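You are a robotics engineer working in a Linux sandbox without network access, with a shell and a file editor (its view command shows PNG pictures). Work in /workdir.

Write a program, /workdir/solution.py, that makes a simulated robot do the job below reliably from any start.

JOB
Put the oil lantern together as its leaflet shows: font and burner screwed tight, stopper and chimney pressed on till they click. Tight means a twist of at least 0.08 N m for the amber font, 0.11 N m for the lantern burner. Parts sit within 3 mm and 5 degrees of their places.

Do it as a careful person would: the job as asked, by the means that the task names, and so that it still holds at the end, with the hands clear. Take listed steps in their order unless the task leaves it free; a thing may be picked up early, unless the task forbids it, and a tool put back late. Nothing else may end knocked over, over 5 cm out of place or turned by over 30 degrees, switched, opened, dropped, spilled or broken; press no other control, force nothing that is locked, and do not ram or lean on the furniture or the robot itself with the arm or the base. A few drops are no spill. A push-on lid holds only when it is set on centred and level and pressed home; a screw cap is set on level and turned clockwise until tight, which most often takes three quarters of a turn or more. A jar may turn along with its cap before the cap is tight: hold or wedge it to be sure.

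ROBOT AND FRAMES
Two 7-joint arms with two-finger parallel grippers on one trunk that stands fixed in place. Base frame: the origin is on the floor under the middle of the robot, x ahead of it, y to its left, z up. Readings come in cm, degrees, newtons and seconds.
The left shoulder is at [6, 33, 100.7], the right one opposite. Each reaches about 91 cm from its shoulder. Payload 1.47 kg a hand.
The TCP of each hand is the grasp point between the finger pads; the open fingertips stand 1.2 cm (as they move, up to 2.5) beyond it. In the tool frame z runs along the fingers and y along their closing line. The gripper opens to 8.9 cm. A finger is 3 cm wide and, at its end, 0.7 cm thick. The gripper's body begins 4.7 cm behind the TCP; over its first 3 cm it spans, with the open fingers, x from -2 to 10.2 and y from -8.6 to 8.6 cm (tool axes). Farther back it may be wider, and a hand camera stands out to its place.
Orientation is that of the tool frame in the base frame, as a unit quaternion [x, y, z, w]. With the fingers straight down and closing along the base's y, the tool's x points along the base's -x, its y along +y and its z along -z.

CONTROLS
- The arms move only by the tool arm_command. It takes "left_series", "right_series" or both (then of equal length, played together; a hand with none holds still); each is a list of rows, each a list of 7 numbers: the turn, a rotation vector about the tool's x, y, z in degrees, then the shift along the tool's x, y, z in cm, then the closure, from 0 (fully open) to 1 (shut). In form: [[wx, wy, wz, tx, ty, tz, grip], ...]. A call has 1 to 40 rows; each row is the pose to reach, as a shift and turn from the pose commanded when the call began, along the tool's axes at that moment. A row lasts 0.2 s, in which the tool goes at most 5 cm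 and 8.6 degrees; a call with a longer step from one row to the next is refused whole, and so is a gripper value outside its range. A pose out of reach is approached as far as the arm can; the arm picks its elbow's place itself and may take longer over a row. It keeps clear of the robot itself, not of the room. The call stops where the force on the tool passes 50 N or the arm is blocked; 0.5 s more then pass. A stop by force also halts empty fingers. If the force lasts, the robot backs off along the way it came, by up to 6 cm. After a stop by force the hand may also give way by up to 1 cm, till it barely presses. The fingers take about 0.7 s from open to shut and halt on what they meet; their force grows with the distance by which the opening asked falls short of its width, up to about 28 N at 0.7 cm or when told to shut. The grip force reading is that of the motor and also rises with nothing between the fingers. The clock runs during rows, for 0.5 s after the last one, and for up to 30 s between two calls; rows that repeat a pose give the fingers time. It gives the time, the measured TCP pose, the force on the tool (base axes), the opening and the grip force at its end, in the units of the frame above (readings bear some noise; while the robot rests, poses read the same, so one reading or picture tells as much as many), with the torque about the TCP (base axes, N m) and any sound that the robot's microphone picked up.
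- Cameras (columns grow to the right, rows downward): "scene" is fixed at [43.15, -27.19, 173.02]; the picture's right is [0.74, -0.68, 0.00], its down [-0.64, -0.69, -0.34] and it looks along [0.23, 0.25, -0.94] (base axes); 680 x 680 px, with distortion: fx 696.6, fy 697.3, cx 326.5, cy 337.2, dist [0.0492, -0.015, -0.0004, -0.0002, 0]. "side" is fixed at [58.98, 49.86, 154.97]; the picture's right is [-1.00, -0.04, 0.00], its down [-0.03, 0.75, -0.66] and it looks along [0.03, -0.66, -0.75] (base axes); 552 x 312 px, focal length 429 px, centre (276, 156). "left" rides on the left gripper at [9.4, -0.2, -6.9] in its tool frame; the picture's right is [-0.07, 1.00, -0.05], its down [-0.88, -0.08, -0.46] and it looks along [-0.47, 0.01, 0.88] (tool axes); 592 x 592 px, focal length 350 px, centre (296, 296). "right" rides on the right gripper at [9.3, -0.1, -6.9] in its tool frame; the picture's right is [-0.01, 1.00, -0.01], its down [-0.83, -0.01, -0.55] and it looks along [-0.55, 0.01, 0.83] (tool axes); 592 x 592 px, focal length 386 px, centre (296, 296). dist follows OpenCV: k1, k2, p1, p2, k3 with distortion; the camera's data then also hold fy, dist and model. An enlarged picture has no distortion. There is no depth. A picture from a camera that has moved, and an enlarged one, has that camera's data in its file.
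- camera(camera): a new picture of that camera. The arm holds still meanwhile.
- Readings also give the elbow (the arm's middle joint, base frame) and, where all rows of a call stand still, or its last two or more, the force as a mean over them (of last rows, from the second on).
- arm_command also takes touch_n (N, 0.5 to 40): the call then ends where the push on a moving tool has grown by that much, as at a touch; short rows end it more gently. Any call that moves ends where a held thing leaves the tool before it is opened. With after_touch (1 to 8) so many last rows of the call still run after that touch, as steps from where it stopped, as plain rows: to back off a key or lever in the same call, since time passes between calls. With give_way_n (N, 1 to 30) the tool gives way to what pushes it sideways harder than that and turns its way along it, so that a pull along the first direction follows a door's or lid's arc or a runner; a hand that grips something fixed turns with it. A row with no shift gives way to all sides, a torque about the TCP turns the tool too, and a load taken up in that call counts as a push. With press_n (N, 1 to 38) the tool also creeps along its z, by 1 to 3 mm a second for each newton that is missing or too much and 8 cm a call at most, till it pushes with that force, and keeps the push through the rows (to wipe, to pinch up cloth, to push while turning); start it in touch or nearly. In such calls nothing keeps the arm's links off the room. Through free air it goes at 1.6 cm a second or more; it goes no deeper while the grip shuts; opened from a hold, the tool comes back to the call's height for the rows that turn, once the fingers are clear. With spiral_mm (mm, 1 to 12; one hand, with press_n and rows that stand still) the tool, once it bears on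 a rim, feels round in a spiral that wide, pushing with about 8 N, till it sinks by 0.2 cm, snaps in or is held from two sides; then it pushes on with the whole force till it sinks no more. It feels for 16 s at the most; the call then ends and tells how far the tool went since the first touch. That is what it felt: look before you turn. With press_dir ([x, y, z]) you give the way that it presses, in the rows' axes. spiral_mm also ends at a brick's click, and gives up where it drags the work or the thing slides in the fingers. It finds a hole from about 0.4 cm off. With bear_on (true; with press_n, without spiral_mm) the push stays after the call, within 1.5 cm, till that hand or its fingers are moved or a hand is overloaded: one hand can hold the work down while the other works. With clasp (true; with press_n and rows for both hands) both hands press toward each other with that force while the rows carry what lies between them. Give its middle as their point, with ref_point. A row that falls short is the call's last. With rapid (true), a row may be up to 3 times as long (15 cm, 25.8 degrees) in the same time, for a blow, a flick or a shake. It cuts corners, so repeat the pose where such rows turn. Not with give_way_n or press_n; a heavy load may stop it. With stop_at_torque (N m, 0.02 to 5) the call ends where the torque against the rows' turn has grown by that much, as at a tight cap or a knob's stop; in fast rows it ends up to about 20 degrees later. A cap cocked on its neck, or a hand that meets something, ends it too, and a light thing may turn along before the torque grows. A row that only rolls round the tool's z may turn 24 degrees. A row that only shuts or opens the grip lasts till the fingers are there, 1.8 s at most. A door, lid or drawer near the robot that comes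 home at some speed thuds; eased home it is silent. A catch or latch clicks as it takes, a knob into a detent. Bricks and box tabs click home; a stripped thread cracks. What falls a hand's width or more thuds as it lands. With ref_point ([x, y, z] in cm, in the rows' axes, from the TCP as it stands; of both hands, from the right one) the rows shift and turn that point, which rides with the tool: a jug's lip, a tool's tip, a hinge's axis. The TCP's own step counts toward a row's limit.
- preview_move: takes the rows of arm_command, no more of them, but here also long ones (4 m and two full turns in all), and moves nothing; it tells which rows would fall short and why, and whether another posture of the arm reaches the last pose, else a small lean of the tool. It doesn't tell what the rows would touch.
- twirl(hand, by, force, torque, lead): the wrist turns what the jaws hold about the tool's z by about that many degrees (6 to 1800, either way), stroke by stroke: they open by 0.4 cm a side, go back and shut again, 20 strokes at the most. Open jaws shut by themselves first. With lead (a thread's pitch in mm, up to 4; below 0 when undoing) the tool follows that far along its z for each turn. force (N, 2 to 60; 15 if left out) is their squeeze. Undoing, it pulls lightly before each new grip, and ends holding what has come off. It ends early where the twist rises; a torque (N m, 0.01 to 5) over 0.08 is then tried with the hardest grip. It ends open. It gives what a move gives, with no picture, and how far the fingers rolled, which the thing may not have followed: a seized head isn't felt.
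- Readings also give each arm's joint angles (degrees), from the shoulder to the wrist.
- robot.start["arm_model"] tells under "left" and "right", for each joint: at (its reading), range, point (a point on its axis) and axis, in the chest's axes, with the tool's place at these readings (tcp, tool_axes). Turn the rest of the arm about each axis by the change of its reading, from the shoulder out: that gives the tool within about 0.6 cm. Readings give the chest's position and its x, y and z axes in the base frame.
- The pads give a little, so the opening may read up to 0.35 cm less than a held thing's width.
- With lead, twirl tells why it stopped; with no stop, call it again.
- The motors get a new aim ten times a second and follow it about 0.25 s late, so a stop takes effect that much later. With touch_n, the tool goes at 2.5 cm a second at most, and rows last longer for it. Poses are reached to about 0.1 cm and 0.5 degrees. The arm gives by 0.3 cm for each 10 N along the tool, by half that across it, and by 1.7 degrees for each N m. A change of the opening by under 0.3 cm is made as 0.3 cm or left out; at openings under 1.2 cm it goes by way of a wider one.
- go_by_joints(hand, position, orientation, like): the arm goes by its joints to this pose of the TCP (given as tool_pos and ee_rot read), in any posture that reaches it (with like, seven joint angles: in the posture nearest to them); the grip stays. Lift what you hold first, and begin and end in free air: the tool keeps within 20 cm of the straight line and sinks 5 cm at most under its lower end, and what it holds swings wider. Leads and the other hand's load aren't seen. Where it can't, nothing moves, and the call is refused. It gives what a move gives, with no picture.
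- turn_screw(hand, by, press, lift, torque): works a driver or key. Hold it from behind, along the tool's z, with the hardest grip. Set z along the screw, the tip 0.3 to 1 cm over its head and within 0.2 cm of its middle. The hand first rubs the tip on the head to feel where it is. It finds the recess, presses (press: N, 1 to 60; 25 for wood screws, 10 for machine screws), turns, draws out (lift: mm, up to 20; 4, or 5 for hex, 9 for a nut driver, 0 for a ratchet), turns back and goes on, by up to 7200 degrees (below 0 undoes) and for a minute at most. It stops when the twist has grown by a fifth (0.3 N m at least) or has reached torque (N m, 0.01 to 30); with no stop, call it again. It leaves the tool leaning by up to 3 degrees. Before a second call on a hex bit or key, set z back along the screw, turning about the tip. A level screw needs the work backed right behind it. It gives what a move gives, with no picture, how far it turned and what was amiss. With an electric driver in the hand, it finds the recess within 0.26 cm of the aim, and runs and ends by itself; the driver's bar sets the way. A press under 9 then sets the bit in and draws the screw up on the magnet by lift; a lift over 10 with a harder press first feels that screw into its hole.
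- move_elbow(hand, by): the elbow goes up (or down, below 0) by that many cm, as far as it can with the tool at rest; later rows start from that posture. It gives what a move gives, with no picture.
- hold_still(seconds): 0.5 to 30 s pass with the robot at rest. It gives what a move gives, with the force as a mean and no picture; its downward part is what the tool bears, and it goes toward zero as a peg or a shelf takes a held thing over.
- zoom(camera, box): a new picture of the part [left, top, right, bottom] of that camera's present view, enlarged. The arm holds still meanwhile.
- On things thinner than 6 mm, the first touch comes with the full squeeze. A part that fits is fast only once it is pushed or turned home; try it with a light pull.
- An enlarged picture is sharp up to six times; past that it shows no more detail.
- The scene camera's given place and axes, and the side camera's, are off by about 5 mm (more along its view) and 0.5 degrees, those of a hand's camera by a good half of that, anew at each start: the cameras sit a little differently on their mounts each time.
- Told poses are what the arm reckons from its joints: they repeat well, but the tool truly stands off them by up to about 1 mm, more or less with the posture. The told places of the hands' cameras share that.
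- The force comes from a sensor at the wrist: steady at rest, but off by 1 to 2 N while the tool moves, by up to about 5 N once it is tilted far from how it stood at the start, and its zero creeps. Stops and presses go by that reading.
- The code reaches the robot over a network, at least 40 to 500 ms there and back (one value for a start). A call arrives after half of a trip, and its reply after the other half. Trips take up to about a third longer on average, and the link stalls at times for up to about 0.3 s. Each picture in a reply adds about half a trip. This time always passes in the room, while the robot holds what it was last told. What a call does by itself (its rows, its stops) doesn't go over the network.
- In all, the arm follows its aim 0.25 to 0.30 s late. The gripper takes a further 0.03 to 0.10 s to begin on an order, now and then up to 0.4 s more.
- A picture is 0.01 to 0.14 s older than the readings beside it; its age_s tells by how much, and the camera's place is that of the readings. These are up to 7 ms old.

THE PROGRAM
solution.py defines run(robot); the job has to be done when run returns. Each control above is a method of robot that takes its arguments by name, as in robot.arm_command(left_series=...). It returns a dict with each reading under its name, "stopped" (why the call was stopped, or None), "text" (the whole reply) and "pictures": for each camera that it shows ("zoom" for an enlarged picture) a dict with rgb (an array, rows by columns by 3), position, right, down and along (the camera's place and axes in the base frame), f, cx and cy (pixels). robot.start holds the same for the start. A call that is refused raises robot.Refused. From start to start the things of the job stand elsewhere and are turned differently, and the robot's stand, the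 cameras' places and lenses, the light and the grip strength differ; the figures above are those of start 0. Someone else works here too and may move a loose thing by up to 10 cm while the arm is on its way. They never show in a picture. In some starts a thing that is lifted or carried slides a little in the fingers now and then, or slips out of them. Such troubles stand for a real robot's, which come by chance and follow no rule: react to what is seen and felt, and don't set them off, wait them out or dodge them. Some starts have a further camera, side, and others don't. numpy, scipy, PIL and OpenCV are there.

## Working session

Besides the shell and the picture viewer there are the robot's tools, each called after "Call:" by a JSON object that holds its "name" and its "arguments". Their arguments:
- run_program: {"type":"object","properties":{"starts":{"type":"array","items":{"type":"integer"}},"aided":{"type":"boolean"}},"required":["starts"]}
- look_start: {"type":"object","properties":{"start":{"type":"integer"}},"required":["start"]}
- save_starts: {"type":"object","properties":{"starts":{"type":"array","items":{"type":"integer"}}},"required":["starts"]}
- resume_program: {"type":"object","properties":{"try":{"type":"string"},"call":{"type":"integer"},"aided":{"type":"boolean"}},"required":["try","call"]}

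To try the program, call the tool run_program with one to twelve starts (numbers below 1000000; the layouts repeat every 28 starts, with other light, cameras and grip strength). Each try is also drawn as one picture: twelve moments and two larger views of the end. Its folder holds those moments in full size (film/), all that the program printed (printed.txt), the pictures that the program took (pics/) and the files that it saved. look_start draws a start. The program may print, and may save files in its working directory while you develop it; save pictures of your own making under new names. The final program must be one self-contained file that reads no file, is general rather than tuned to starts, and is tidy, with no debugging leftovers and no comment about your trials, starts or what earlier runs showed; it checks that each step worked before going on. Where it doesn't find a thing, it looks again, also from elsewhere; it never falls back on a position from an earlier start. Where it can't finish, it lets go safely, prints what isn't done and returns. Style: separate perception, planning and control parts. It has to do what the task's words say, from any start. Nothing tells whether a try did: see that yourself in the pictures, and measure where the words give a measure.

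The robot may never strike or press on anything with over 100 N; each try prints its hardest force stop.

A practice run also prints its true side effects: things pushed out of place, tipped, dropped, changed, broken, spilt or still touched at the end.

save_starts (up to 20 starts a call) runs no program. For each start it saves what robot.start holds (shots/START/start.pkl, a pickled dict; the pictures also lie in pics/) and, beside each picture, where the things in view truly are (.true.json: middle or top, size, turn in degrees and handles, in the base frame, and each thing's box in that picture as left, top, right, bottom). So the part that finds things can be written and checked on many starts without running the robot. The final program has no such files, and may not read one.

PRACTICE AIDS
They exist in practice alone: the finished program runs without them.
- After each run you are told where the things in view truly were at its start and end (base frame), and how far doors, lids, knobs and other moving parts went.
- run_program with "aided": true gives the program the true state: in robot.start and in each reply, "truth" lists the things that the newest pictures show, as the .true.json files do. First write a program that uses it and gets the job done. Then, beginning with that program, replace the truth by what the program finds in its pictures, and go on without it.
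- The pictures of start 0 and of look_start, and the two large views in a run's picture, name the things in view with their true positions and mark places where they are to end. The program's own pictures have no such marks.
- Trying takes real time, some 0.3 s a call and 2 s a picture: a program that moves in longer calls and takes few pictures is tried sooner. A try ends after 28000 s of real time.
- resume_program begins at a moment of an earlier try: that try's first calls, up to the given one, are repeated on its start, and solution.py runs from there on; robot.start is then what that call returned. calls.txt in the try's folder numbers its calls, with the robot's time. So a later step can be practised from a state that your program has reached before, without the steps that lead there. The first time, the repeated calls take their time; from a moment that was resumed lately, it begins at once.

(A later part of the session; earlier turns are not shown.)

```bash
cd /workdir && cat src/f_plan.py src/g_control.py
```

```text
# ----------------------------------------------------------------------------------------
# Planning
# ----------------------------------------------------------------------------------------

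# Before these parts the lantern is moved if need be: how far from the shoulder it should
# stand at most, and the gaps wished between it and loose parts.
SITES = {"font": (66, {"chimney": 3}), "wick": (61, {"wick": 7, "spreader": 7, "chimney": 5, "shade": 4})}


def hand_axes(azimuth, tilt):
    """Fingers down with the camera toward azimuth, the fingers leaning that way by tilt."""
    return rotation(azimuth * UP) @ rotation([0, -tilt, 0]) @ np.diag([1.0, -1.0, -1.0])


def grips(name, scale):
    """Ways to hold an upright part: a cost and the part's pose in the tool frame, the cheapest first."""
    part, ways = PARTS[name], []
    sides = (-1, 1) if part.aside else (0,)
    for tilt, tips, across, side in itertools.product(range(0, 56, 5), part.tips, part.across, sides):
        if part.aside:
            x, higher = 0.0, -np.sin(np.radians(tilt))
        else:
            x = min(across, -tilt / 30) if across <= 0 else across
            x = max(x, -0.8)
            higher = (1.35 + x) * np.sin(np.radians(tilt))
        if abs(higher) < 0.46:
            axes = hand_axes(0, tilt)
            edge = [x, side * part.aside * scale, fingertip(part.width * scale)]
            cost = tilt + 12 * part.tips.index(tips) + 4 * part.across.index(across)
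            ways.append((cost, Pose((tips * scale + higher) * UP - axes @ edge, axes).inverse()))
    return sorted(ways, key=lambda way: way[0])


def set_upright(tool, grip, place):
    """The tool pose nearest to tool in its turn that stands the held part upright on place."""
    R = swing((tool @ grip).axis, UP) @ tool.R
    return Pose(place - R @ grip.p, R)


def lookouts(level, near):
    """Places spread over the table, those nearest to near first."""
    places = [np.array([x, y, level]) for x in (54, 74) for y in range(-40, 41, 20)]
    return sorted(places, key=lambda place: flat(place - near))


def taut(values):
    """The lowest arch that lies over all the values."""
    arch = np.array(values, float)
    for i, j in itertools.combinations(range(len(arch)), 2):
        arch[i:j + 1] = np.maximum(arch[i:j + 1], np.linspace(values[i], values[j], j - i + 1))
    return arch


@dataclass
class Transfer:
    """The tool poses that bring a part to its goal, and how far it can then be turned clockwise."""
    cost: float
    goal: Pose
    pick: Pose
    place: Pose
    sweep: float


class Planner:
    """Plans the poses and paths of one arm."""
    WRIST_BEHIND = 24.68
    WRIST_ASIDE = 7.6
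    STRETCHED = 64.85
    FOLDED = 15.0
    MOST_ROLL = 145

    def __init__(self, shoulder):
        self.shoulder = shoulder

    def outward(self, point):
        return azimuth_of(point - self.shoulder)

    def roll(self, tool):
        """How far the camera is turned from pointing away from the shoulder."""
        return wrap(azimuth_of(tool.R[:, 1]) + 90 - self.outward(tool.p))

    def slack(self, tool):
        """How much farther the arm could stretch or fold."""
        x, y, z = tool.into(self.shoulder)
        span = np.hypot(np.hypot(x, y) - self.WRIST_ASIDE, z + self.WRIST_BEHIND)
        return min(self.STRETCHED - span, span - self.FOLDED)

    def rest(self):
        side = np.sign(self.shoulder[1])
        return Pose(self.shoulder + [22, 9 * side, 7.5], hand_axes(10 * side, 0))

    def leaned(self, tool, angle):
        return tool.turned(rotation(angle * heading(self.outward(tool.p) - 90)), tool.p)

    def _lift_and_lean(self, bench, tool, cloud, margin):
        """How far to raise a pose till the cloud is over all things, and to lean it to stay in reach."""
        for lean in range(0, 31, 2):
            pose = self.leaned(tool, lean)
            points = pose.out(cloud)
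            lift = max(0.0, (bench.skyline(points, margin) - points[:, 2]).max())
            if self.slack(pose.shifted(lift * UP)) > 0.5:
                break
        return lift, lean

    def above(self, bench, tool, cloud, margin=1.5):
        lift, lean = self._lift_and_lean(bench, tool, cloud, margin)
        return self.leaned(tool, lean).shifted(lift * UP)

    def aloft(self, bench, tool, cloud):
        """The pose raised till it clears any loose part, wherever that may stand by now."""
        return self.above(bench, tool.shifted(max(0.0, bench.level + 19 - tool.p[2]) * UP), cloud)

    def line(self, start, roll, end):
        """Poses from start to end; the wrist, now at roll, turns the way that its range allows."""
        turn = self.outward(end.p) + self.roll(end) - self.outward(start.p) - roll
        rest = turn_of(rotation(-turn * UP) @ end.R @ start.R.T)
        count = int(max(np.linalg.norm(end.p - start.p) / 1.0, abs(turn) / 6, np.linalg.norm(rest) / 4)) + 2
        return [Pose(start.p + k * (end.p - start.p), rotation(k * turn * UP) @ rotation(k * rest) @ start.R)
                for k in np.linspace(0, 1, count)]

    def route(self, bench, start, roll, end, cloud, margin, low):
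        """A path from start to end over what is in the way; a low one keeps near the table where it can."""
        line = self.line(start, roll, end)
        if low:
            bottom = min(start.p[2], end.p[2])
            line[1:-1] = [pose.shifted((bottom - pose.p[2]) * UP) for pose in line[1:-1]]
        lifts, leans = np.transpose([self._lift_and_lean(bench, pose, cloud, margin) for pose in line])
        heights, steps = lifts + [pose.p[2] for pose in line], np.arange(len(line))
        if low:
            heights = (heights - 2.5 * (abs(steps - steps[:, None]) - 1).clip(0)).max(1)
        return [self.leaned(Pose(np.r_[pose.p[:2], height], pose.R), lean)
                for pose, height, lean in zip(line, heights if low else taut(heights), taut(leans))] + [end]

    def awkwardness(self, tool, cloud, bodies, lift):
        """The cost of working at a pose that is come to from lift above; infinite if it can't be done."""
        slack, roll = min(self.slack(tool), self.slack(tool.shifted(lift * UP))), abs(self.roll(tool))
        if slack < 0.4 or roll > self.MOST_ROLL:
            return np.inf
        points = tool.out(cloud)
        gap = min((shape.clearance(pose.into(points)).min() for shape, pose in bodies if flat(pose.p - tool.p) < 25),
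                  default=1.0)
        if gap < 0.1:
            return np.inf
        return 0.06 * roll + 5 * max(0.0, 2.0 - slack) + 100 * max(0.0, 0.4 - gap)

    def _best_turn(self, pose, turns, grip, cloud, bodies, lift, sweep=0):
        """Cost, tool pose and free clockwise sweep for the best of the turns, which are 10 degrees apart."""
        tools = [pose @ Pose(np.zeros(3), rotation(turn * UP)) @ grip.inverse() for turn in turns]
        costs = np.array([self.awkwardness(tool, cloud, bodies, lift) for tool in tools])
        options = [(np.take(costs, range(k - steps, k + 1), mode="wrap").max() + 0.25 * (sweep - 10 * steps),
                    tool, 10 * steps) for k, tool in enumerate(tools) for steps in range(sweep // 10 + 1)]
        return min(options, key=lambda option: option[0])

    def transfer(self, bench, name, goal, turns=range(0, 360, 10), lift=1.0, sweep=0):
        """The best way to bring a part to goal, turned by one of turns."""
        part = PARTS[name]
        cloud = hand_cloud(part.width * bench.scale + 2 * part.room)
        here = bench.bodies()
        there = bench.bodies(without=bench.lantern if name in bench.lantern else [name])
        between_spokes = [a + b for a in (0, 120, 240) for b in (0, -10, 10, -20, 20)]
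        best = None
        for cost, grip in grips(name, bench.scale):
            if best is not None and cost >= best.cost:
                break
            taking, pick, _ = self._best_turn(bench.poses[name], between_spokes if part.aside else range(0, 360, 10),
                                              grip, cloud, here, 2.5)
            if best is None or cost + taking < best.cost:
                grip = pick.inverse() @ bench.poses[name]
                setting, place, free = self._best_turn(goal, turns, grip, cloud, there, lift, sweep)
                if best is None or cost + taking + setting < best.cost:
                    best = Transfer(cost + taking + setting, goal, pick, place, free)
        if np.isinf(best.cost):
            raise Trouble(f"there is no way to take the {name} and set it down")
        return best

    def fitting(self, bench, name):
        """The transfer of a part to its seat on the lantern."""
        part = PARTS[name]
        goal = facing(Pose(bench.seat(name)), azimuth_of(bench.pose(part.host).R[:, 0]))
        turns = [a + b for a in (0, 120, 240) for b in (0, -15, 15, -30, 30)] if part.aside else range(0, 360, 10)
        top = max(bench.poses[other].p[2] + bench.shapes[other].height for other in bench.lantern)
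        return self.transfer(bench, name, goal, turns, top + 2 - goal.p[2], 160 if part.torque else 0)

    def moving(self, bench, before):
        """The transfer of the lantern that makes room for fitting the next part."""
        top = bench.poses[bench.lantern[-1]]
        if before == "stopper":
            return self.transfer(bench, "font", facing(top, self.outward(top.p)), range(-40, 41, 10))
        return self.transfer(bench, bench.lantern[-1], top.shifted(self.way_to_site(bench, *SITES[before])))

    def must_move(self, bench, before):
        """Whether the lantern has to be moved, or turned with its filler away from the arm, for the next part."""
        if before == "stopper":
            font = bench.poses["font"]
            return abs(wrap(azimuth_of(font.R[:, 0]) - self.outward(font.p))) > 80
        return before in SITES and self.way_to_site(bench, *SITES[before]).any()

    def straight_down(self, bench, name, point, width, across=0.0):
        """The best upright pose with the fingertips round or on a point of a part."""
        grip = Pose(np.array([across, 0, fingertip(width)]), hand_axes(0, 0).T)
        cost, tool, _ = self._best_turn(Pose(point), range(0, 360, 10), grip, hand_cloud(width),
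                                        bench.bodies(without=[name]), 1.0)
        if np.isinf(cost):
            raise Trouble(f"the hand can't stand upright over the {name}")
        return tool

    def viewpoint(self, bench, name, tool, cloud, camera_at, load):
        """A pose near tool from which the hand's camera sees a part past the load (shape and grip)."""
        shape, target = bench.shapes[name], bench.pose(name)
        others = [body for body in bench.bodies() if body[0] is not shape]
        ahead = heading(azimuth_of(tool.R[:, 0]))
        poses = [self.above(bench, tool.shifted(-back * ahead), cloud) for back in range(13)]
        counts = np.array([len(camera_at(pose).visible_edges(shape, target, [(load[0], pose @ load[1]), *others])[0])
                           * (self.slack(pose) > 0.3) for pose in poses])
        return poses[np.argmax(counts >= 0.88 * counts.max())]

    def looking_at(self, point, distance, tilt=12, bank=0, roll=0, aside=(2.5, 0)):
        """A pose with the point that far before the hand, as near to these angles as the arm reaches."""
        tools = []
        for lean in sorted(range(-10, 56), key=lambda lean: abs(lean - tilt)):
            axes = hand_axes(self.outward(point), lean) @ rotation([bank, 0, 0]) @ rotation(roll * UP)
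            tools.append(Pose(point - axes @ [*aside, distance], axes))
        return max(tools, key=lambda tool: min(self.slack(tool), 1.5))

    def calibration_poses(self, point):
        views = [(19, 12, 0, 0, (0, 10)), (19, 12, 0, 0, (0, -10)), (23, 15, 28), (23, 15, -28), (25, 42),
                 (20, -8), (20, 12, 0, -110), (30, 12), (20, 12, 0, 110), (18, 12)]
        return [self.looking_at(point, *view) for view in views]

    def way_to_site(self, bench, farthest, wishes):
        """The shift to the best place for the lantern: near enough, with the wished gaps to the loose parts."""
        now, radius = bench.poses["foot"].p, max(bench.shapes[name].radius for name in bench.lantern)
        ticks = np.arange(-30, 30.1, 0.25)
        places = now + np.stack(np.meshgrid(ticks, ticks, 0.0), -1).reshape(-1, 3)
        inside = -(places[:, :2] @ bench.border[:, :2].T + bench.border[:, 2]).max(1)
        gaps = [(bench.off_holder(places) - bench.shapes["foot"].radius, 1.0)]
        gaps += [(flat(places - pose.p) - bench.shapes[name].radius - radius, wishes.get(name, 1.5))
                 for name, pose in bench.poses.items() if name not in bench.lantern]
        cost = 0.02 * flat(places - now) + 0.3 * (flat(places - now) > 0) + 10 * np.maximum(3.5 - inside, 0)
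        cost += 0.5 * np.maximum(flat(places - self.shoulder) - farthest, 0) ** 2
        for gap, wish in gaps:
            cost += 2 * np.maximum(1 - gap / wish, 0) ** 2 + 100 * np.maximum(0.6 - gap, 0)
        return places[cost.argmin()] - now


# ----------------------------------------------------------------------------------------
# Control
# ----------------------------------------------------------------------------------------

class Arm:
    """Moves one arm and reads its senses."""
    GIVE = np.array([0.025, 0.025, 0.065])

    def __init__(self, robot, side):
        self.robot, self.side = robot, side
        self.reply = robot.start
        self.model = robot.start["arm_model"][side]
        self.chest = Pose(np.array(robot.start["chest position"]), np.transpose(robot.start["chest axes"]))
        self.offsets = np.zeros(7)
        self.shoulder = self.axes[0, 0]
        self.roll_sign = -np.sign(self.axes[-1, 1] @ self.tool.axis)
        self.closure = 0.0
        self.holding = 0.0
        self.clicked = False
        self.zero = self.force

    def _reading(self, name):
        return np.array(self.reply[f"{self.side}_{name}"], float)

    @property
    def axes(self):
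        return joint_axes(self.chest, self.model, self._reading("joint angles"))

    @property
    def error(self):
        return misreading(self.axes, self.offsets)

    @property
    def tool(self):
        return self.error @ Pose(self._reading("tool_pos"), Rotation.from_quat(self._reading("ee_rot")).as_matrix())

    @property
    def width(self):
        return float(self._reading("gripper_width"))

    @property
    def force(self):
        return self._reading("mean force" if f"{self.side}_mean force" in self.reply else "ft_force")

    @property
    def push(self):
        """The force on the tool since it was last tared."""
        return self.force - self.zero

    @property
    def twist(self):
        return float(self._reading("moment")[2])

    @property
    def wrist(self):
        return self.roll_sign * self._reading("joint angles")[-1]

    @property
    def elbow_swing(self):
        return abs(self._reading("joint angles")[2])

    def _call(self, control, **arguments):
        try:
            self.reply = getattr(self.robot, control)(**arguments)
        except self.robot.Refused as refusal:
            raise Trouble(f"the robot refused a move: {refusal}") from refusal
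        heard = str(self.reply.get("heard") or "")
        self.clicked |= "snap" in heard or "click" in heard
        if self.holding and (self.width < 0.7 * self.holding or "left the tool" in str(self.reply["stopped"])):
            self.holding = 0.0
            raise Slipped("a part slipped out of the fingers")
        return self.reply["stopped"]

    def _play(self, poses, base, **options):
        rows = [[*turn_of(base.R.T @ pose.R), *base.into(pose.p), self.closure] for pose in poses]
        return self._call("arm_command", **{f"{self.side}_series": np.array(rows).tolist()}, **options)

    def follow(self, path, stride=3.5, **options):
        """Goes through the poses at up to stride a row, and tells why it stopped early, if it did."""
        path = [self.tool, *path]
        legs = [(a, b.p - a.p, turn_of(b.R @ a.R.T)) for a, b in zip(path, path[1:])]
        marks = np.cumsum([0.0] + [max(np.linalg.norm(shift) / stride, np.linalg.norm(turn) / 7.5, 1e-6)
                                   for _, shift, turn in legs])
        steps = np.ones(int(np.ceil(marks[-1])))
        if not options and marks[-1] > 0.3:
            steps = np.r_[0.3, 0.6, steps, 0.6, 0.3]
        rows = []
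        for at in np.interp(np.cumsum(steps) / steps.sum() * marks[-1], marks, range(len(marks))):
            leg = min(int(at), len(legs) - 1)
            start, shift, turn = legs[leg]
            rows.append(Pose(start.p + (at - leg) * shift, rotation((at - leg) * turn) @ start.R))
        rows = [path[0], *rows, path[-1], path[-1]]
        for first in range(1, len(rows), 40):
            stopped = self._play(rows[first:first + 40], rows[first - 1], **options)
            if stopped:
                return stopped
        return None

    def go(self, path, stride=3.5):
        stopped = self.follow(path, stride)
        if stopped:
            self.wait()
            raise Trouble(f"the arm was stopped: {stopped}")
        if np.linalg.norm(self.tool.p - path[-1].p) > 1.5:
            raise Trouble("the arm fell short of its aim")

    def settle(self, pose):
        """Takes out what the sticking joints leave of the sideways error."""
        for _ in range(4):
            error = self.tool.p - pose.p
            if flat(error) < 0.04:
                break
            self.go([pose.shifted([0.15, 0.15, 0.3]), pose.shifted(0.03 * unit(error))], 0.5)

    def shift(self, by, stride=1.5):
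        self.go([self.tool.shifted(by)], stride)

    def wait(self):
        self._call("hold_still", seconds=0.5)

    def tare(self):
        self.zero = self.force

    def lower(self, distance, stride, touch=3.0):
        """Goes straight down, and tells whether it touched something."""
        stopped = self.follow([self.tool.shifted(-distance * UP)], stride, touch_n=touch)
        if stopped:
            self.wait()
        return bool(stopped)

    def press(self, force, travel):
        """Pushes down ever harder, yielding sideways, up to that force, that travel or a click."""
        clicked, bottom = self.clicked, self.tool.p[2] - travel
        for _ in range(4 + int(force / 2.5)):
            push = self.push
            if self.clicked != clicked or self.tool.p[2] < bottom or (push[2] > force - 1 and flat(push) < 2):
                break
            self.shift(self.GIVE * [*push[:2], -np.clip(force - push[2], -5, 5)])

    def unload(self, force=0.0):
        """Backs off till the tool bears no more than that force."""
        for _ in range(8):
            push = self.push - force * UP
            if push[2] < 1.0 and flat(push) < 1.2:
                break
            self.shift(self.GIVE * [*push[:2], np.clip(0.8 * push[2], 0, 12)])

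    def _bearing_down(self, force):
        return dict(press_n=force, press_dir=(-UP @ self.tool.R).tolist())

    def feel_in(self):
        self._play([self.tool] * 3, self.tool, spiral_mm=4, **self._bearing_down(6))

    def turn(self, about, angle, step, force, **options):
        """Turns clockwise about an upright axis while bearing down; tells why it stopped early."""
        axis, count = -UP @ self.tool.R, int(np.ceil(angle / step))
        rows = [[*(axis * angle * k / count), 0, 0, 0, self.closure] for k in range(1, count + 1)]
        pivot = self.tool.into([*about[:2], self.tool.p[2]])
        return self._call("arm_command", **{f"{self.side}_series": np.array(rows).tolist()}, ref_point=pivot.tolist(),
                          **self._bearing_down(force), **options)

    def tighten(self, torque, force, most=70):
        """Turns clockwise by steps while bearing down, and tells whether the twist came to torque."""
        slack, turned = self.twist, 0.0
        self.press(force, 0.3)
        while self.twist - slack < torque and turned < most:
            step = 1.0 + turned / 8
            self.go([self.tool.turned(rotation(-step * UP), self.tool.p)])
            turned += step
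        return self.twist - slack >= torque

    def twirl(self, angle, torque):
        self.holding = 0.0
        stopped = self._call("twirl", hand=self.side, by=angle, force=15, torque=torque, lead=1.4)
        self.closure = 1 - self.width / FULL_OPENING
        return stopped

    def open(self, width):
        self.holding, self.closure = 0.0, float(np.clip(1 - width / FULL_OPENING, 0, 1))
        for _ in range(3):
            if abs(self.width - width) < 0.2:
                break
            self._play([self.tool], self.tool)

    def grip(self, width):
        """Shuts the fingers, and tells whether they hold something of that width."""
        self.closure = 1.0
        self._play([self.tool] * 3, self.tool)
        self.holding = self.width if abs(self.width - width) < 0.4 else 0.0
        return bool(self.holding)

    def swing_to(self, pose):
        """Goes by the joints, into a posture with the elbow up."""
        self._call("go_by_joints", hand=self.side, position=pose.p.tolist(),
                   orientation=Rotation.from_matrix(pose.R).as_quat().tolist(), like=[0, -30, 0, 130, 0, 60, 0])
```

```bash
cd /workdir && cat src/h_job.py dev.py
```

```text
# ----------------------------------------------------------------------------------------
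# The job
# ----------------------------------------------------------------------------------------

class Job:
    """Fits the parts with the hand that is nearer to them, while the other one keeps out of the way."""
    LOW, HIGH = np.array([30.0, -75.0, 62.0]), np.array([100.0, 75.0, 86.0])
    ATTEMPTS = 5

    def __init__(self, robot):
        arms = [Arm(robot, side) for side in ("left", "right")]
        self.hands = [(arm, Eye(robot, arm.side, arm), Planner(arm.shoulder)) for arm in arms]
        self.arm, self.eye, self.planner = self.hands[0]
        self.scene = Eye(robot, "scene")
        self.bench = None
        self.taken = {}     # where the parts in the hand stood
        self.origin = None  # the tool's pose when it took them
        self.load = None    # points on them, in the tool frame
        self.to_do = [name for name, part in PARTS.items() if part.host]

    # Moving about

    def cloud(self):
        """Points on the hand and on what it carries."""
        cloud = hand_cloud(self.arm.width)
        return np.vstack([cloud, self.load]) if self.arm.holding else cloud

    def roll(self):
        return self.arm.wrist + wrap(self.planner.roll(self.arm.tool) - self.arm.wrist)

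    def go_straight(self, pose):
        self.arm.go(self.planner.line(self.arm.tool, self.roll(), pose))

    def travel(self, *poses, margin=1.4):
        """Goes through the poses. A load is carried slowly and low, so that a fall does it little harm."""
        loaded, path, roll = bool(self.arm.holding), [self.arm.tool], self.roll()
        for pose in poses:
            path += self.planner.route(self.bench, path[-1], roll, pose, self.cloud(), margin, loaded)
            roll = self.planner.roll(pose)
        self.arm.go(path, 2.2 if loaded else 3.5)

    def cross_to(self, pose):
        """Brings the empty hand high over the table to a pose, or as near above it as things allow."""
        if self.arm.elbow_swing > 60:
            self.park()
        high = [self.planner.aloft(self.bench, tool, self.cloud()) for tool in (self.arm.tool, pose)]
        self.travel(*high, self.planner.above(self.bench, pose, self.cloud()))

    def rise(self, margin):
        """Goes straight up till the hand is that far clear of all things."""
        self.arm.go([self.planner.above(self.bench, self.arm.tool, self.cloud(), k * margin) for k in (0.1, 1.0)], 1.5)

    def park(self):
        """Takes the arm out of the scene camera's view, and brings its elbow back up."""
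        rest = self.planner.rest()
        if flat(self.arm.tool.p - rest.p) > 2:
            if self.bench:
                with suppress(Trouble):
                    self.travel(self.planner.aloft(self.bench, self.arm.tool, self.cloud()))
                self.travel(rest, margin=3.0)
            else:
                self.go_straight(rest)
            self.arm.swing_to(rest)

    # Finding things

    def ring_guesses(self):
        """Where to seek the ring: where the scene camera shows it, and then all over the table."""
        for _ in range(3):
            yield self.scene.spot_ring(self.LOW, self.HIGH, np.arange(self.LOW[2], self.HIGH[2] + 1, 3))
        middle = (self.LOW + self.HIGH) / 2
        yield from lookouts(middle[2], middle)

    def get_bearings(self):
        """Clears the scene camera's view, and learns from the shade ring how the cameras and the table stand."""
        for arm, _, planner in self.hands:
            arm.shift(max(0.0, planner.rest().p[2] - arm.tool.p[2]) * UP, 3.5)
            arm.swing_to(planner.rest())
        for count, guess in enumerate(self.ring_guesses()):
            self.arm, self.eye, self.planner = min(self.hands, key=lambda hand: flat(guess - hand[0].shoulder))
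            self.bench = None
            with suppress(Trouble):
                self.bench = self.calibrate(guess)
                self.park()
                self.scene.align(self.bench)
                return
            if self.bench and count:
                return
            self.park()
        raise Lost("the shade ring is not to be found")

    def calibrate(self, guess):
        """Looks at the ring from all round, which tells how the camera sits, the kit's size and the table's height."""
        shape, sightings = Shape(1.0, **KIT["ring"]), []
        self.go_straight(self.planner.looking_at(guess, 30))
        ring = self.eye.spot_ring(guess - 18, guess + 18, guess[2] + np.arange(-8, 9))
        ring = self.eye.sight_ring(shape, ring, 2.2, 0.06)[1].p
        for pose in self.planner.calibration_poses(ring):
            self.go_straight(pose)
            view, seen = self.eye.sight_ring(shape, ring, 2.2, 0.06)
            sightings.append((self.arm.axes, view.told, view.pose.inverse() @ seen))
        self.eye.correction, self.arm.offsets, scale, ring = solve_mount(sightings)
        return Bench(scale, Pose(ring))

    def survey(self):
        """Finds the lantern and all loose parts; the hand goes looking for what the scene camera misses."""
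        bench = self.bench
        self.park()
        missing = self.scene.survey(bench, bench.things(), self.LOW, self.HIGH)
        last_seen = [bench.poses[name].p for name in missing if name in bench.poses]
        for place in last_seen + lookouts(bench.level, bench.poses["ring"].p):
            pose = self.planner.aloft(bench, self.planner.looking_at(place, 27), self.cloud())
            if missing and self.planner.slack(pose) > 0.5:
                self.cross_to(pose)
                missing = self.eye.survey(bench, missing, place - 22, place + 22)
        if missing:
            raise Lost("not found upright: " + ", ".join(missing))

    def face(self, name, roll=0):
        top = self.bench.pose(name).out(self.bench.shapes[name].height * UP)
        self.cross_to(self.planner.looking_at(top, max(10.0, self.bench.level + 19 - top[2]), roll=roll))

    def look(self, name, **options):
        """The exact pose of a part near the hand, which looks from other sides if it has to."""
        for roll in (0, -80, 80):
            with suppress(Lost):
                return self.eye.locate(self.bench, name, 1.0, **options)
            self.face(name, roll)
        return self.eye.locate(self.bench, name, 2.0, **options)

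    # Handling parts

    def reach_down(self, pose):
        """Brings the open fingers from above to a pose, without touching anything."""
        over = Pose(self.planner.above(self.bench, pose, self.cloud(), 1.0).p, pose.R)
        self.travel(over, margin=1.0)
        self.arm.settle(over)
        if self.arm.lower(self.arm.tool.p[2] - pose.p[2], 0.45, touch=5.0):
            self.arm.go([over])
            raise Trouble("the fingers met something on their way down")
        self.arm.tare()

    def take(self, names, plan):
        """Grips the last of these parts, which hang together, as plan() tells; returns that plan and the true grip."""
        name, part, bench, arm = names[-1], PARTS[names[-1]], self.bench, self.arm
        arm.open(part.width * bench.scale + 2 * part.room)
        self.scene.glance(bench)
        self.cross_to(plan().pick)
        bench.note(name, self.look(name))
        self.scene.glance(bench)
        transfer = plan()
        self.reach_down(transfer.pick)
        self.origin = arm.tool
        if not arm.grip(part.width * bench.scale):
            raise Trouble(f"the fingers missed the {name}")
        self.taken = {one: bench.poses.pop(one) for one in names}
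        self.load = np.vstack([self.origin.into(pose.out(bench.skin(one) - 0.15 * part.aside * UP))
                               for one, pose in self.taken.items()])
        return transfer, self.origin.inverse() @ self.taken[name]

    def let_go(self, room):
        self.taken = {}
        self.arm.open(min(self.arm.width + 2 * room, FULL_OPENING))
        self.rise(1.5)

    def put_back(self):
        """Sets what the hand carries down where it was taken, and gets the hand clear."""
        arm = self.arm
        if arm.holding and self.taken:
            with suppress(Slipped):
                self.travel(self.origin.shifted(1.2 * UP))
                arm.settle(self.origin.shifted(1.2 * UP))
                arm.lower(1.3, 0.1)
        self.bench.poses.update(self.taken)
        self.let_go(0.5 * (arm.closure == 1))

    def move_lantern(self, before):
        """Makes room for the next part: carries the lantern by its topmost part, just over the table."""
        name, bench, arm = self.bench.lantern[-1], self.bench, self.arm
        transfer, grip = self.take(bench.lantern, lambda: self.planner.moving(bench, before))
        arm.shift(0.9 * UP, 0.5)
        self.travel(set_upright(transfer.place, grip, transfer.goal.p).shifted(0.7 * UP), margin=0.5)
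        arm.lower(1.5, 0.12)
        arm.press(1.0, 1.0)
        motion, centre = arm.tool @ self.origin.inverse(), self.taken[name].p
        turn, shift = rotation(azimuth_of(motion.R[:, 0]) * UP), (motion.out(centre) - centre) * [1, 1, 0]
        bench.poses.update({one: pose.turned(turn, centre).shifted(shift) for one, pose in self.taken.items()})
        self.let_go(PARTS[name].room)

    def set_on(self, name):
        """Fetches a part and sets it on its seat."""
        part, bench, arm = PARTS[name], self.bench, self.arm
        shape = bench.shapes[name]
        transfer, grip = self.take([name], lambda: self.planner.fitting(bench, name))
        arm.shift(1.0 * UP, 0.6)
        for attempt, aside in enumerate((0, 0, 30, -30, 0)):
            place = set_upright(transfer.place, grip, bench.seat(name)).turned(rotation(aside * UP), bench.seat(name))
            self.travel(self.planner.viewpoint(bench, part.host, place, self.cloud(),
                                               lambda tool: self.eye.camera((tool, arm.width)), (shape, grip)))
            try:
                grip = self.eye.held(bench, name, grip)
                self.load = grip.out(bench.skin(name))
                host = self.eye.locate(bench, part.host, 0.8 + 0.3 * attempt, held=[(shape, arm.tool @ grip)])
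            except Lost:
                continue
            bench.note(part.host, host)
            if self.insert(name, set_upright(transfer.place, grip, bench.seat(name)), feel=attempt > 1):
                break
        else:
            raise Trouble(f"the {name} does not go into its seat")
        pose = Pose(bench.seat(name) + part.short * bench.scale * UP, (arm.tool @ grip).R)
        if arm.holding:
            with suppress(Slipped):
                if transfer.sweep:
                    arm.turn(bench.seat(name), transfer.sweep, 5, 5)
                if part.clicks:
                    arm.press(10, 0.25)
                arm.unload(2.0)
                pose = arm.tool @ grip
        bench.note_set_on(name, pose)
        self.let_go(part.room)

    def insert(self, name, home, feel):
        """Lowers the held part toward the tool pose home, and tells whether it went or dropped in."""
        part, arm = PARTS[name], self.arm
        entry, short = part.entry * self.bench.scale, part.short * self.bench.scale

        def is_in():
            return arm.tool.p[2] - home.p[2] - short < min(0.25, (entry - short) / 2)
        over = home.shifted((entry + 0.3) * UP)
        self.travel(over)
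        with suppress(Slipped):
            arm.settle(over)
            arm.tare()
            arm.lower(entry + 0.3 - short + 0.15, 0.07)
            if not is_in():
                arm.press(5, entry)
            if not is_in() and feel:
                arm.feel_in()
            if not is_in() and arm.push[2] < 3:
                arm.lower(arm.tool.p[2] - home.p[2] - short + 0.1, 0.07)
            if not is_in():
                arm.unload()
                return False
        return True

    def screw(self, name):
        """Runs a part down its thread and tightens it, bearing down so that the foot stays put."""
        part, bench, arm = PARTS[name], self.bench, self.arm
        width = part.width * bench.scale
        for _ in range(6):
            arm.open(width + 2 * part.room)
            pose = self.look(name, lean=2.0, rise=0.3)
            tips = pose.out((part.tips[-1] + 0.1) * bench.scale * UP)
            bench.note(name, Pose(tips, pose.R))
            self.reach_down(self.planner.straight_down(bench, name, tips, width))
            height, tight = arm.tool.p[2], False
            if arm.twirl(800, 0.08):
                arm.go([arm.tool.turned(rotation(-k * self.roll() * UP), arm.tool.p) for k in (0.5, 1.0)])
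                arm.tare()
                tight = arm.grip(width) and arm.tighten(part.torque, 12)
                arm.unload()
            bench.poses[name].p[2] = max(pose.p[2] + arm.tool.p[2] - height, bench.seat(name)[2])
            arm.open(width + 2 * part.room)
            self.rise(1.5)
            if tight:
                return
        raise Trouble(f"the {name} does not get tight")

    def press_home(self, name):
        """Presses on top of a part with the fingertips till it clicks."""
        bench, arm, shape = self.bench, self.arm, self.bench.shapes[name]
        width = 2.0 * bench.scale if name == "chimney" else 0.0
        pose = self.look(name, lean=3.0, rise=0.2)
        top = self.planner.straight_down(bench, name, pose.out(shape.height * UP), width, PARTS[name].across[0])
        arm.open(width)
        self.travel(top.shifted(0.4 * UP))
        arm.settle(top.shifted(0.4 * UP))
        arm.tare()
        arm.lower(0.8, 0.08)
        arm.press(42, 0.6)
        arm.unload()
        self.rise(1.5)
        self.let_go(1.3)
        if not arm.clicked:
            raise Trouble(f"the {name} does not click")

    def check(self, name):
        """Makes sure by sight that a part sits within 3 mm and 5 degrees; a loose one that doesn't is set on anew."""
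        part, bench = PARTS[name], self.bench
        pose = self.look(name, lean=2.0, rise=0.3)
        rims = bench.shapes[name].rims[:, 1].mean() * UP
        if part.torque:
            bench.poses[name] = Pose(bench.seat(name))
            bench.note(name, Pose(pose.out(rims), pose.R))
        if np.linalg.norm(pose.out(rims) - rims - bench.seat(name)) > 0.3 or pose.lean > 5:
            if not part.torque and not part.clicks:
                bench.lantern.remove(name)
                bench.note(name, pose)
                self.set_on(name)
            raise Trouble(f"the {name} does not sit right")

    # The whole

    def fit(self, name):
        bench = self.bench
        if name in bench.lantern:
            self.face(name)
        else:
            if name == "stopper":
                self.face("font")
                bench.note("font", self.look("font", with_filler=True))
            if self.planner.must_move(bench, name):
                self.move_lantern(name)
            self.arm.clicked = False
            self.set_on(name)
        if PARTS[name].torque:
            self.screw(name)
        if PARTS[name].clicks and not self.arm.clicked:
            self.press_home(name)
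        self.check(name)

    def persist(self, name):
        """Fits a part; after a mishap it lets go, finds all things anew and tries again."""
        for attempt in range(self.ATTEMPTS):
            try:
                if attempt:
                    self.put_back()
                    self.survey()
                return self.fit(name)
            except Trouble:
                if attempt == self.ATTEMPTS - 1:
                    raise

    def run(self):
        try:
            self.get_bearings()
            self.survey()
            self.bench.note_layout()
            while self.to_do:
                self.persist(self.to_do[0])
                self.to_do.pop(0)
        except Exception as trouble:
            print(f"Not done: {trouble}. Still to be fitted: {', '.join(self.to_do)}.")
        if self.bench:
            with suppress(Trouble):
                self.put_back()
                self.park()


def run(robot):
    Job(robot).run()


# ---- development log (not part of the final program)
import pickle as _pk, traceback as _tb, time as _time, zlib as _z
_S = dict(n=0, fits=[], job=None, T={})
def _log(*a):
    with np.printoptions(precision=2, suppress=True, linewidth=200):
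        open('log.txt', 'a').write(' '.join(('%.2f' % x) if isinstance(x, (float, np.floating)) else str(x) for x in a) + '\n')
class _Robot:
    def __init__(s, r): s.r = r; s.start = r.start; s.Refused = r.Refused
    def __getattr__(s, k):
        def f(**a):
            _S['n'] += 1
            d = getattr(s.r, k)(**a)
            for t in d.get('truth') or []:
                o = _S['T'].get(t['name']); _S['T'][t['name']] = t
                if o is None or np.abs(np.subtract(o['centre'], t['centre'])).max() > .15 or abs(o['tilt'] - t['tilt']) > 1:
                    if 'peg l' not in t['name']: _log('      TRUE', t['name'], t['centre'], 'tilt', t['tilt'], 'z', t['foot_top_z'])
            return d
        return f
_oc = Arm._call
def _call(s, c, **a):
    try: return _oc(s, c, **a)
    finally:
        r = s.reply; rows = a.get(s.side + '_series')
        ex = [l for l in r['text'].split('\n') if not l.startswith(('left_', 'right_', 'chest', 't:', 'right joints', 'left joints'))]
        who = [f.name for f in _tb.extract_stack()[:-1] if f.name not in ('w', '_play', 'follow', 'go', 'run', '_run', 'fit', '<module>')][-2:]
        _log('    #%d' % _S['n'], r['t'], '/'.join(who), len(rows) if rows else '', s.tool.p, 'F', s.push.round(1), 'M', s.twist, 'w', s.width, 'q', ' '.join('%d' % x for x in s._reading('joint angles')), ' '.join(ex)[:200])
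Arm._call = _call
def _wrap(cls, k, show=None):
    o = getattr(cls, k)
    def w(s, *a, **kw):
        if cls is Job: _S['job'] = s; _log('>', k, *[x for x in a if isinstance(x, str)], *[x[-1] for x in a if isinstance(x, list)], *[x.p for x in a if isinstance(x, Pose)])
        try: r = o(s, *a, **kw)
        except Exception as e:
            if not hasattr(e, 'logged'): e.logged = 1; _log('!!', k, type(e).__name__, e, '' if isinstance(e, Trouble) else _tb.format_exc())
            raise
        if show: show(s, r, *a)
        return r
    setattr(cls, k, w)
for _k in 'get_bearings survey face take move_lantern set_on screw press_home check fit reach_down recover put_back stand_up use search'.split():
    if hasattr(Job, _k): _wrap(Job, _k)
_wrap(Arm, 'tighten', lambda s, r, *a: _log('  TIGHT', r, s.twist))
_wrap(Eye, 'locate')
_og = Eye.glance
def _gl(s, b):
    o = dict(b.poses); n = _S['n']; _og(s, b)
    for k in o:
        if flat(o[k].p - b.poses[k].p) > 0: _log('!! GLANCE', k, o[k].p, b.poses[k].p)
Eye.glance = _gl
_wrap(Job, 'insert', lambda s, r, n, home, *a: _log('  INSERT', n, r, 'left', s.arm.tool.p - home.p - PARTS[n].short * s.bench.scale * UP, 'F', s.arm.push))
_wrap(Job, 'calibrate', lambda s, r, *a: _log('  CAL', s.arm.side, '%.4f' % r.scale, r.poses['ring'].p, s.eye.correction.p, turn_of(s.eye.correction.R)))
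_wrap(Planner, 'transfer', lambda s, r, b, n, *a: _log('  plan', n, 'cost', r.cost, 'tilt %d' % round(180 - r.pick.lean), 'roll %d %d' % (s.roll(r.pick), s.roll(r.place)), 'slack', s.slack(r.pick), s.slack(r.place), 'sweep', r.sweep))
_wrap(Eye, 'held', lambda s, r, b, n, g: _log('  HELD', n, r.p - g.p, turn_of(r.R @ g.R.T)))
_of = fit_pose
def fit_pose(view, shape, guesses, span, rise=0.07, lean=0.01, others=(), **kw):
    pose, share = _of(view, shape, guesses, span, rise, lean, others, **kw)
    nm = lambda sh: min(KIT, key=lambda n: abs(np.log(np.max(KIT[n]['section'], 0) / [sh.radius, sh.height])).sum() + abs(len(KIT[n]['section']) - len(sh.section)))
    g = guesses[len(guesses) // 2]
    _log('  fit[%d]' % len(_S['fits']), _tb.extract_stack()[-2].name, nm(shape), 'share', share, pose.p, 'd', pose.p - g.p, 'lean', pose.lean)
    P = lambda p: (p.p, p.R)
    _S['fits'].append(dict(crc=_z.crc32(view.rgb.tobytes()), cam=P(view.pose), f=view.f, c=view.centre, hand=view.hand and (P(view.hand[0]), view.hand[1]), name=nm(shape), scale=shape.radius / np.max(KIT[nm(shape)]['section'], 0)[0], by=_tb.extract_stack()[-2].name,
        guesses=[P(g) for g in guesses], span=span, rise=rise, lean=lean, others=[(nm(s), P(p)) for s, p in others], pose=P(pose), share=share))
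    return pose, share
_os = solve_mount
def solve_mount(x):
    r = _os(x)
    if r: _log('  residuals', np.array([np.linalg.norm((misreading(a, r[1]) @ t @ r[0] @ Pose(s.p * r[2], s.R)).p - r[3]) for a, t, s in x]), 'dq', r[1])
    else: _log('!! solve_mount disagrees')
    return r
_run = run
def run(robot):
    t = _time.process_time()
    try: _run(_Robot(robot))
    except Exception: _log('!! CRASH', _tb.format_exc())
    _log('END done', [n for n in list(PARTS)[1:] if n not in _S['job'].to_do], 'cpu', _time.process_time() - t)
    _pk.dump(_S['fits'], open('fits.pkl', 'wb'))
```

```bash
cd /workdir && cat dd.py any.py any2.py e_drop.py ed.py
```

```text
"""drops dataset: items() -> list of dict(id,name,truth,bench,view(tag))"""
import glob,pickle,zlib,functools
from lib import *
from ds import sheet
@functools.lru_cache(None)
def crcs(d):
    try: return pickle.load(open(d+'/crcs.pkl','rb'))
    except Exception:
        c={zlib.crc32(cv2.imread(f)[:,:,::-1].tobytes()):f for f in glob.glob(d+'/pics/*.png')}; pickle.dump(c,open(d+'/crcs.pkl','wb')); return c
def mkview(d,f):
    R=f['cam'][1]; rgb=cv2.imdecode(f['jpg'],1) if f.get('jpg') is not None else cv2.imread(crcs(d)[f['crc']])[:,:,::-1].copy()
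    return View(dict(rgb=rgb,position=f['cam'][0],right=R[:,0],down=R[:,1],along=R[:,2],f=f['f'],cx=f['c'][0]+.5,cy=f['c'][1]+.5),Pose(np.zeros(3)),f['hand'] and (Pose(*f['hand'][0]),f['hand'][1]))
def mkbench(it):
    b=Bench(it['scale'],Pose(it['level']*UP)); b.poses={k:Pose(*p) for k,p in it['poses'].items()}; b.lantern=list(it['lantern']); b.holder=Pose(*it['holder']); b.border=it['border']; return b
def items(pat='025*'):
    o=[]
    for f in sorted(glob.glob(f'runs/{pat}/drops.pkl')):
        d=f[:-10]
        for it in pickle.load(open(f,'rb')):
            it['id']=d.split('start')[1]+it['name']; it['view']=lambda tag,d=d,it=it: mkview(d,it['views'][tag]); o.append(it)
    return o
def drawp(v,shape,pose,text='',others=()):
    im=v.rgb[:,:,::-1].copy()
    if pose is not None:
        for u in v.project(pose.out(v.visible_edges(shape,pose,others)[0])): cv2.circle(im,tuple(int(x) for x in np.round(u*16)),20,(255,0,255),-1,cv2.LINE_AA,4)
    cv2.putText(im,text,(5,32),0,1.1,(0,255,0),2); return im
from dd import *
def all_ways_up(spacing):
    axes = [np.sin(np.radians(lean)) * heading(azimuth) + np.cos(np.radians(lean)) * UP for lean in range(0, 181, spacing)
            for azimuth in np.linspace(0, 360, int(1 + 360 / spacing * np.sin(np.radians(lean))), endpoint=False)]
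    return [swing(UP, axis) for axis in axes]

def any_poses(view, shape, distances, count, size=22, half=3.0, sig=1.0):
    """Rough poses of a part that lies any way up, anywhere in the picture, at one of these distances."""
    ahead, found = view.ray(view.size / 2), []
    for distance in distances:
        middle = view.pose.p + distance * ahead
        shrink = size / shape.extent / view.pixels_per_cm(middle)
        small = cv2.resize(view.tones, None, fx=shrink, fy=shrink, interpolation=cv2.INTER_AREA if shrink<1 else cv2.INTER_LINEAR)
        directions = edge_field(cv2.GaussianBlur(small, (0, 0), sig), half)
        for R in all_ways_up(15):
            pose = Pose(middle - R @ shape.middle, R)
            points, tangents = view.visible_edges(shape, pose)
            uv, normals = view.outline(pose.out(points), tangents @ R.T)
            template = np.zeros((4 * size + 1, 4 * size + 1, 2), np.float32)
            cells = np.round((uv - view.size / 2) * shrink).astype(int).clip(-2*size,2*size) + 2 * size
            np.add.at(template, (cells[:, 1], cells[:, 0]), doubled(normals) / (len(points) + FEWEST_EDGES))
            _, score, _, peak = cv2.minMaxLoc(sum(cv2.filter2D(directions[..., k], -1, template[..., k], borderType=cv2.BORDER_CONSTANT) for k in (0, 1)))
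            found.append((score, pose.turned(swing(ahead, view.ray((np.array(peak) + 0.5) / shrink - 0.5)), view.pose.p)))
    return sorted(found, key=lambda one: -one[0])[:count]
if __name__=='__main__':
    import sys,time
    ims=[]
    for it in items():
        if it['name'] in('ring','shade') and it['truth']['tilt']>60 or (it['truth']['tilt']<5 and len(sys.argv)<3): continue
        b=mkbench(it); sh=b.shapes[it['name']].fallen; v=it['view'](sys.argv[1]); c=np.array(it['truth']['centre']); t=time.time(); v.hand=None
        d=(b.level+1.5-v.pose.p[2])/v.ray(v.size/2)[2]
        F=any_poses(v,sh,[d],300)
        ok=[np.linalg.norm(v.project(p.out(sh.middle))-v.project(c))/v.pixels_per_cm(c)<.4*sh.extent+.3 and min(abs(p.lean-it['truth']['tilt']),abs(180-p.lean-it['truth']['tilt']) if it['name']=='wick' else 99)<20 for s,p in F]
        print(it['id'],it['truth']['tilt'],'rank',ok.index(True) if any(ok) else None,'%.2f %.2f'%(F[0][0],F[ok.index(True)][0] if any(ok) else 0),end=' | ')
        ims.append(drawp(v,sh,F[0][1],it['id']))
    print(time.time()-t); sheet(ims,8,230)
from any import *
import sys
RESTS=dict(font=(0,52,138),stopper=(0,90,180),ring=(0,15),burner=(0,65,139),wick=(0,90),spreader=(0,81,180),chimney=(97,),shade=(0,))
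IT=items()
def scoremap(view,shape,distance,Rs,size,half,sig):
    ahead=view.ray(view.size/2); middle=view.pose.p+distance*ahead
    shrink=size/shape.extent/view.pixels_per_cm(middle)
    if sig<0:
        d=edge_field(view.smooth,half); d=cv2.GaussianBlur(cv2.resize(d,None,fx=shrink,fy=shrink,interpolation=cv2.INTER_AREA),(0,0),-sig)
    else:
        d=edge_field(cv2.GaussianBlur(cv2.resize(view.tones,None,fx=shrink,fy=shrink,interpolation=cv2.INTER_AREA),(0,0),sig),half)
    d[cv2.resize(cv2.dilate(mask,np.ones((7,7))),d.shape[1::-1])>0]=0
    if NORM==2: d=d-cv2.GaussianBlur(d,(0,0),size/6)
    if NORM==3: d=d-cv2.GaussianBlur(d,(0,0),size)
    S=[]
    for R in Rs:
        pose=Pose(middle-R@shape.middle,R); key=(id(view),R.tobytes())
        if key not in C: 
            points,tangents=view.visible_edges(shape,pose); C[key]=view.outline(pose.out(points),tangents@R.T)
        uv,normals=C[key]
        t=np.zeros((3*size+1,3*size+1,2),np.float32); h=3*size//2
        cells=np.round((uv-view.size/2)*shrink).astype(int).clip(-h,h)+h
        np.add.at(t,(cells[:,1],cells[:,0]),doubled(normals))
        n=np.linalg.norm(t,axis=2,keepdims=True)
        if NORM: t=t/(n+1e-3); t/=(n>.3).sum()+size
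        else: t/=len(uv)+25
        S.append(sum(cv2.filter2D(d[...,k],-1,t[...,k],borderType=cv2.BORDER_CONSTANT) for k in (0,1)))
    return np.max(S,0),shrink
cfgs=[(n,s,h,g) for n in (1,2,3) for s,h,g in [(32,1.5,1.),(32,2,-.6),(32,1,-.6),(48,2,-.6),(48,1,-.6)]]
res={c:[] for c in cfgs}; ids=[]; full=[]
for k,it in enumerate(IT):
    if it['name'] in('ring','shade') or it['truth']['tilt']<5: continue
    b=mkbench(it); sh=b.shapes[it['name']].fallen; v=it['view'](sys.argv[1]); c=np.array(it['truth']['centre']); v.hand=None; C={}
    mask=np.zeros(v.rgb.shape[:2],np.uint8)
    for s,p in b.bodies():
        if (v.pose.into(p.out(s.skin()))[:,2]>1).all(): cv2.fillConvexPoly(mask,cv2.convexHull(v.project(p.out(s.skin())).astype(np.int32)),1)
    for o in IT[:k]:
        if o['level']==it['level']: cv2.circle(mask,v.project(o['truth']['centre']).clip(-1e4,1e4).astype(int),int(b.shapes[o['name']].extent*v.pixels_per_cm(c)*1.1),1,-1)
    Rs=[swing(UP,np.sin(np.radians(l))*heading(a)+np.cos(np.radians(l))*UP) for l in RESTS[it['name']] for a in np.linspace(0,360,int(1+36*np.sin(np.radians(l))),endpoint=False)]
    d=(b.level+sh.radius-v.pose.p[2])/v.ray(v.size/2)[2]; ids.append(it['name'][:2]); full.append(it['id'][:-len(it['name'])])
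    for cfg in cfgs:
        NORM=cfg[0]; S,shr=scoremap(v,sh,d,Rs,*cfg[1:]); S[cv2.resize(mask,S.shape[::-1])>0]=0
        pk=np.argwhere((S>=cv2.dilate(S,np.ones((cfg[1]*2|1,)*2)))&(S>0)); pk=pk[np.argsort(-S[tuple(pk.T)])]
        ok=[np.linalg.norm(p[::-1]/shr-v.project(c))/v.pixels_per_cm(c)<.6*sh.extent+.3 for p in pk]
        res[cfg].append(ok.index(True) if any(ok) else 99)
o=np.argsort(ids,kind='stable'); print(' '*20,' '.join(ids[i] for i in o))
print(' '*20,' '.join('%2s'%full[i] for i in o))
for c in cfgs: print('%-20s'%(c,),' '.join('%2d'%res[c][i] for i in o))

# ---- dataset of dropped parts
TN = dict(foot='lantern foot', font='amber font', stopper='filler stopper', ring='shade ring', burner='lantern burner', wick='round wick', spreader='flame spreader', chimney='glass chimney', shade='opal shade')
def _exp(job):
    job.get_bearings(); job.survey(); b = job.bench; b.note_layout(); arm = job.arm
    seed = int(abs(b.poses['font'].p[0]) * 1000); rng = np.random.default_rng(seed)
    key = tuple(np.round(_S['T0']['lantern foot']['centre'][:2]).astype(int)); kind = KINDS[min(KINDS, key=lambda k: np.hypot(*np.subtract(k, _S['T0']['amber font']['centre'][:2])))]
    fitted, high = dict(A=([], ['font']), B=(['font'], ['stopper', 'ring']), C=(['font', 'ring'], ['burner']), D=(['font', 'ring', 'burner'], ['wick', 'spreader', 'chimney', 'shade']))[kind[0]]
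    data = []
    if job.planner.must_move(b, 'font'):
        for _ in range(3):
            try: job.move_lantern('font'); break
            except Trouble: job.put_back(); job.survey()
    for n in fitted:
        for _ in range(3):
            try: job.set_on(n); break
            except Trouble: job.put_back(); job.survey()
    P = lambda p: (p.p.copy(), p.R.copy())
    for n in high + [n for n in ('wick', 'spreader', 'stopper', 'burner', 'ring', 'chimney', 'shade') if n not in high + fitted]:
        try:
            if n in high:
                tr, grip = job.take([n], lambda: job.planner.fitting(b, n))
                end = job.planner.viewpoint(b, PARTS[n].host, set_upright(tr.place, grip, b.seat(n)), job.cloud(), lambda tool: job.eye.camera((tool, arm.width)), (b.shapes[n], grip))
                f = float(kind[1:])
            else:
                tr, grip = job.take([n], lambda: job.planner.transfer(b, n, b.poses[n]))
                end = job.planner.above(b, arm.tool.shifted((b.poses['foot'].p - job.taken[n].p) * [1, 1, 0]), job.cloud()); f = rng.uniform(.15, .55)
            arm.shift(UP, .6)
            path = job.planner.route(b, arm.tool, job.roll(), end, job.cloud(), 1.4, True)
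            L = np.cumsum([0] + [np.linalg.norm(p.p - q.p) for p, q in zip(path, path[1:])]); k = max(2, int(np.searchsorted(L, f * L[-1] - 1e-6)) + 1)
            arm.go(path[:k], 2.2); at = (arm.tool @ grip).p
            w = arm.width; arm.holding = 0; arm.closure = max(0, 1 - (w + 1.0) / FULL_OPENING)
            nxt = path[min(k + 4, len(path) - 1)]
            t0 = arm.tool; d = nxt.p - t0.p; d *= min(1, 6 / (np.linalg.norm(d) + 1e-6))
            arm._play([t0.shifted(d * j / 3) for j in (1, 2, 3)], t0)
        except Trouble as e:
            _log('!! exp', e); at = arm.tool.p
            if not isinstance(e, Slipped): job.put_back(); continue
        job.taken = {}
        try:
            job.park(); views = {}
            def keep(tag, v): views[tag] = dict(crc=_z.crc32(v.rgb.tobytes()), jpg=None if tag != 'whole' else cv2.imencode('.png', v.rgb)[1], cam=P(v.pose), f=v.f, c=v.centre, hand=v.hand and (P(v.hand[0]), v.hand[1]))
            _S['T'].pop(TN[n], None); keep('whole', job.scene.whole()); job.scene.robot.camera(camera='side'); t = _S['T'].get(TN[n])
            _log('DROP', kind, n, 'from', at - b.level * UP, 'to', t and np.array(t['centre']) - b.level * UP, 'tilt', t and t['tilt'], 'foot', b.poses['foot'].p[:2])
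            if t is None or t['centre'][2] < b.level: continue
            c = np.array(t['centre']); r = np.hypot(b.shapes[n].radius, b.shapes[n].height / 2)
            keep('tile', job.scene.close_up((c + rng.uniform(-8, 8, 3) * [1, 1, 0])[None], 10 + r)); keep('zoom', job.scene.close_up(c[None], r + 2))
            arm.open(6)
            for tag, dist, bank, span in (('far', 25, 0, 9), ('l', 14, 25, 1.5), ('r', 14, -25, 1.5)):
                job.cross_to(job.planner.aloft(b, job.planner.looking_at(c, dist, bank=bank), job.cloud())); keep(tag, job.eye.close_up((c + rng.uniform(-.6, .6, 3) * span * [1, 1, 0])[None], r + span))
            data.append(dict(name=n, truth=_S['T'][TN[n]], views=views, poses={k: P(p) for k, p in b.poses.items()}, lantern=list(b.lantern), holder=P(b.holder), scale=b.scale, level=b.level, border=b.border, at=at, shoulder=arm.shoulder))
            _pk.dump(data, open('drops.pkl', 'wb'))
        except Trouble as e: _log('!! exp', e)
Job.run = _exp
_run2 = run
def run(robot):
    _S['T0'] = {t['name']: t for t in robot.start['truth']}
    _run2(robot)
def sub(f,a,b,n=1):
    f=path(f); s=open(f).read(); assert s.count(a)>=1,(f,a); assert n==0 or s.count(a)==1,("many",f,a); open(f,'w').write(s.replace(a,b))
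def between(f,a,b,new):
    f=path(f); s=open(f).read(); i=s.index(a); j=s.index(b,i+1) if b else len(s); open(f,'w').write(s[:i]+new+s[j:])
def path(f):
    import glob
    return glob.glob('src/'+f+'_*.py')[0] if len(f)==1 else f
```

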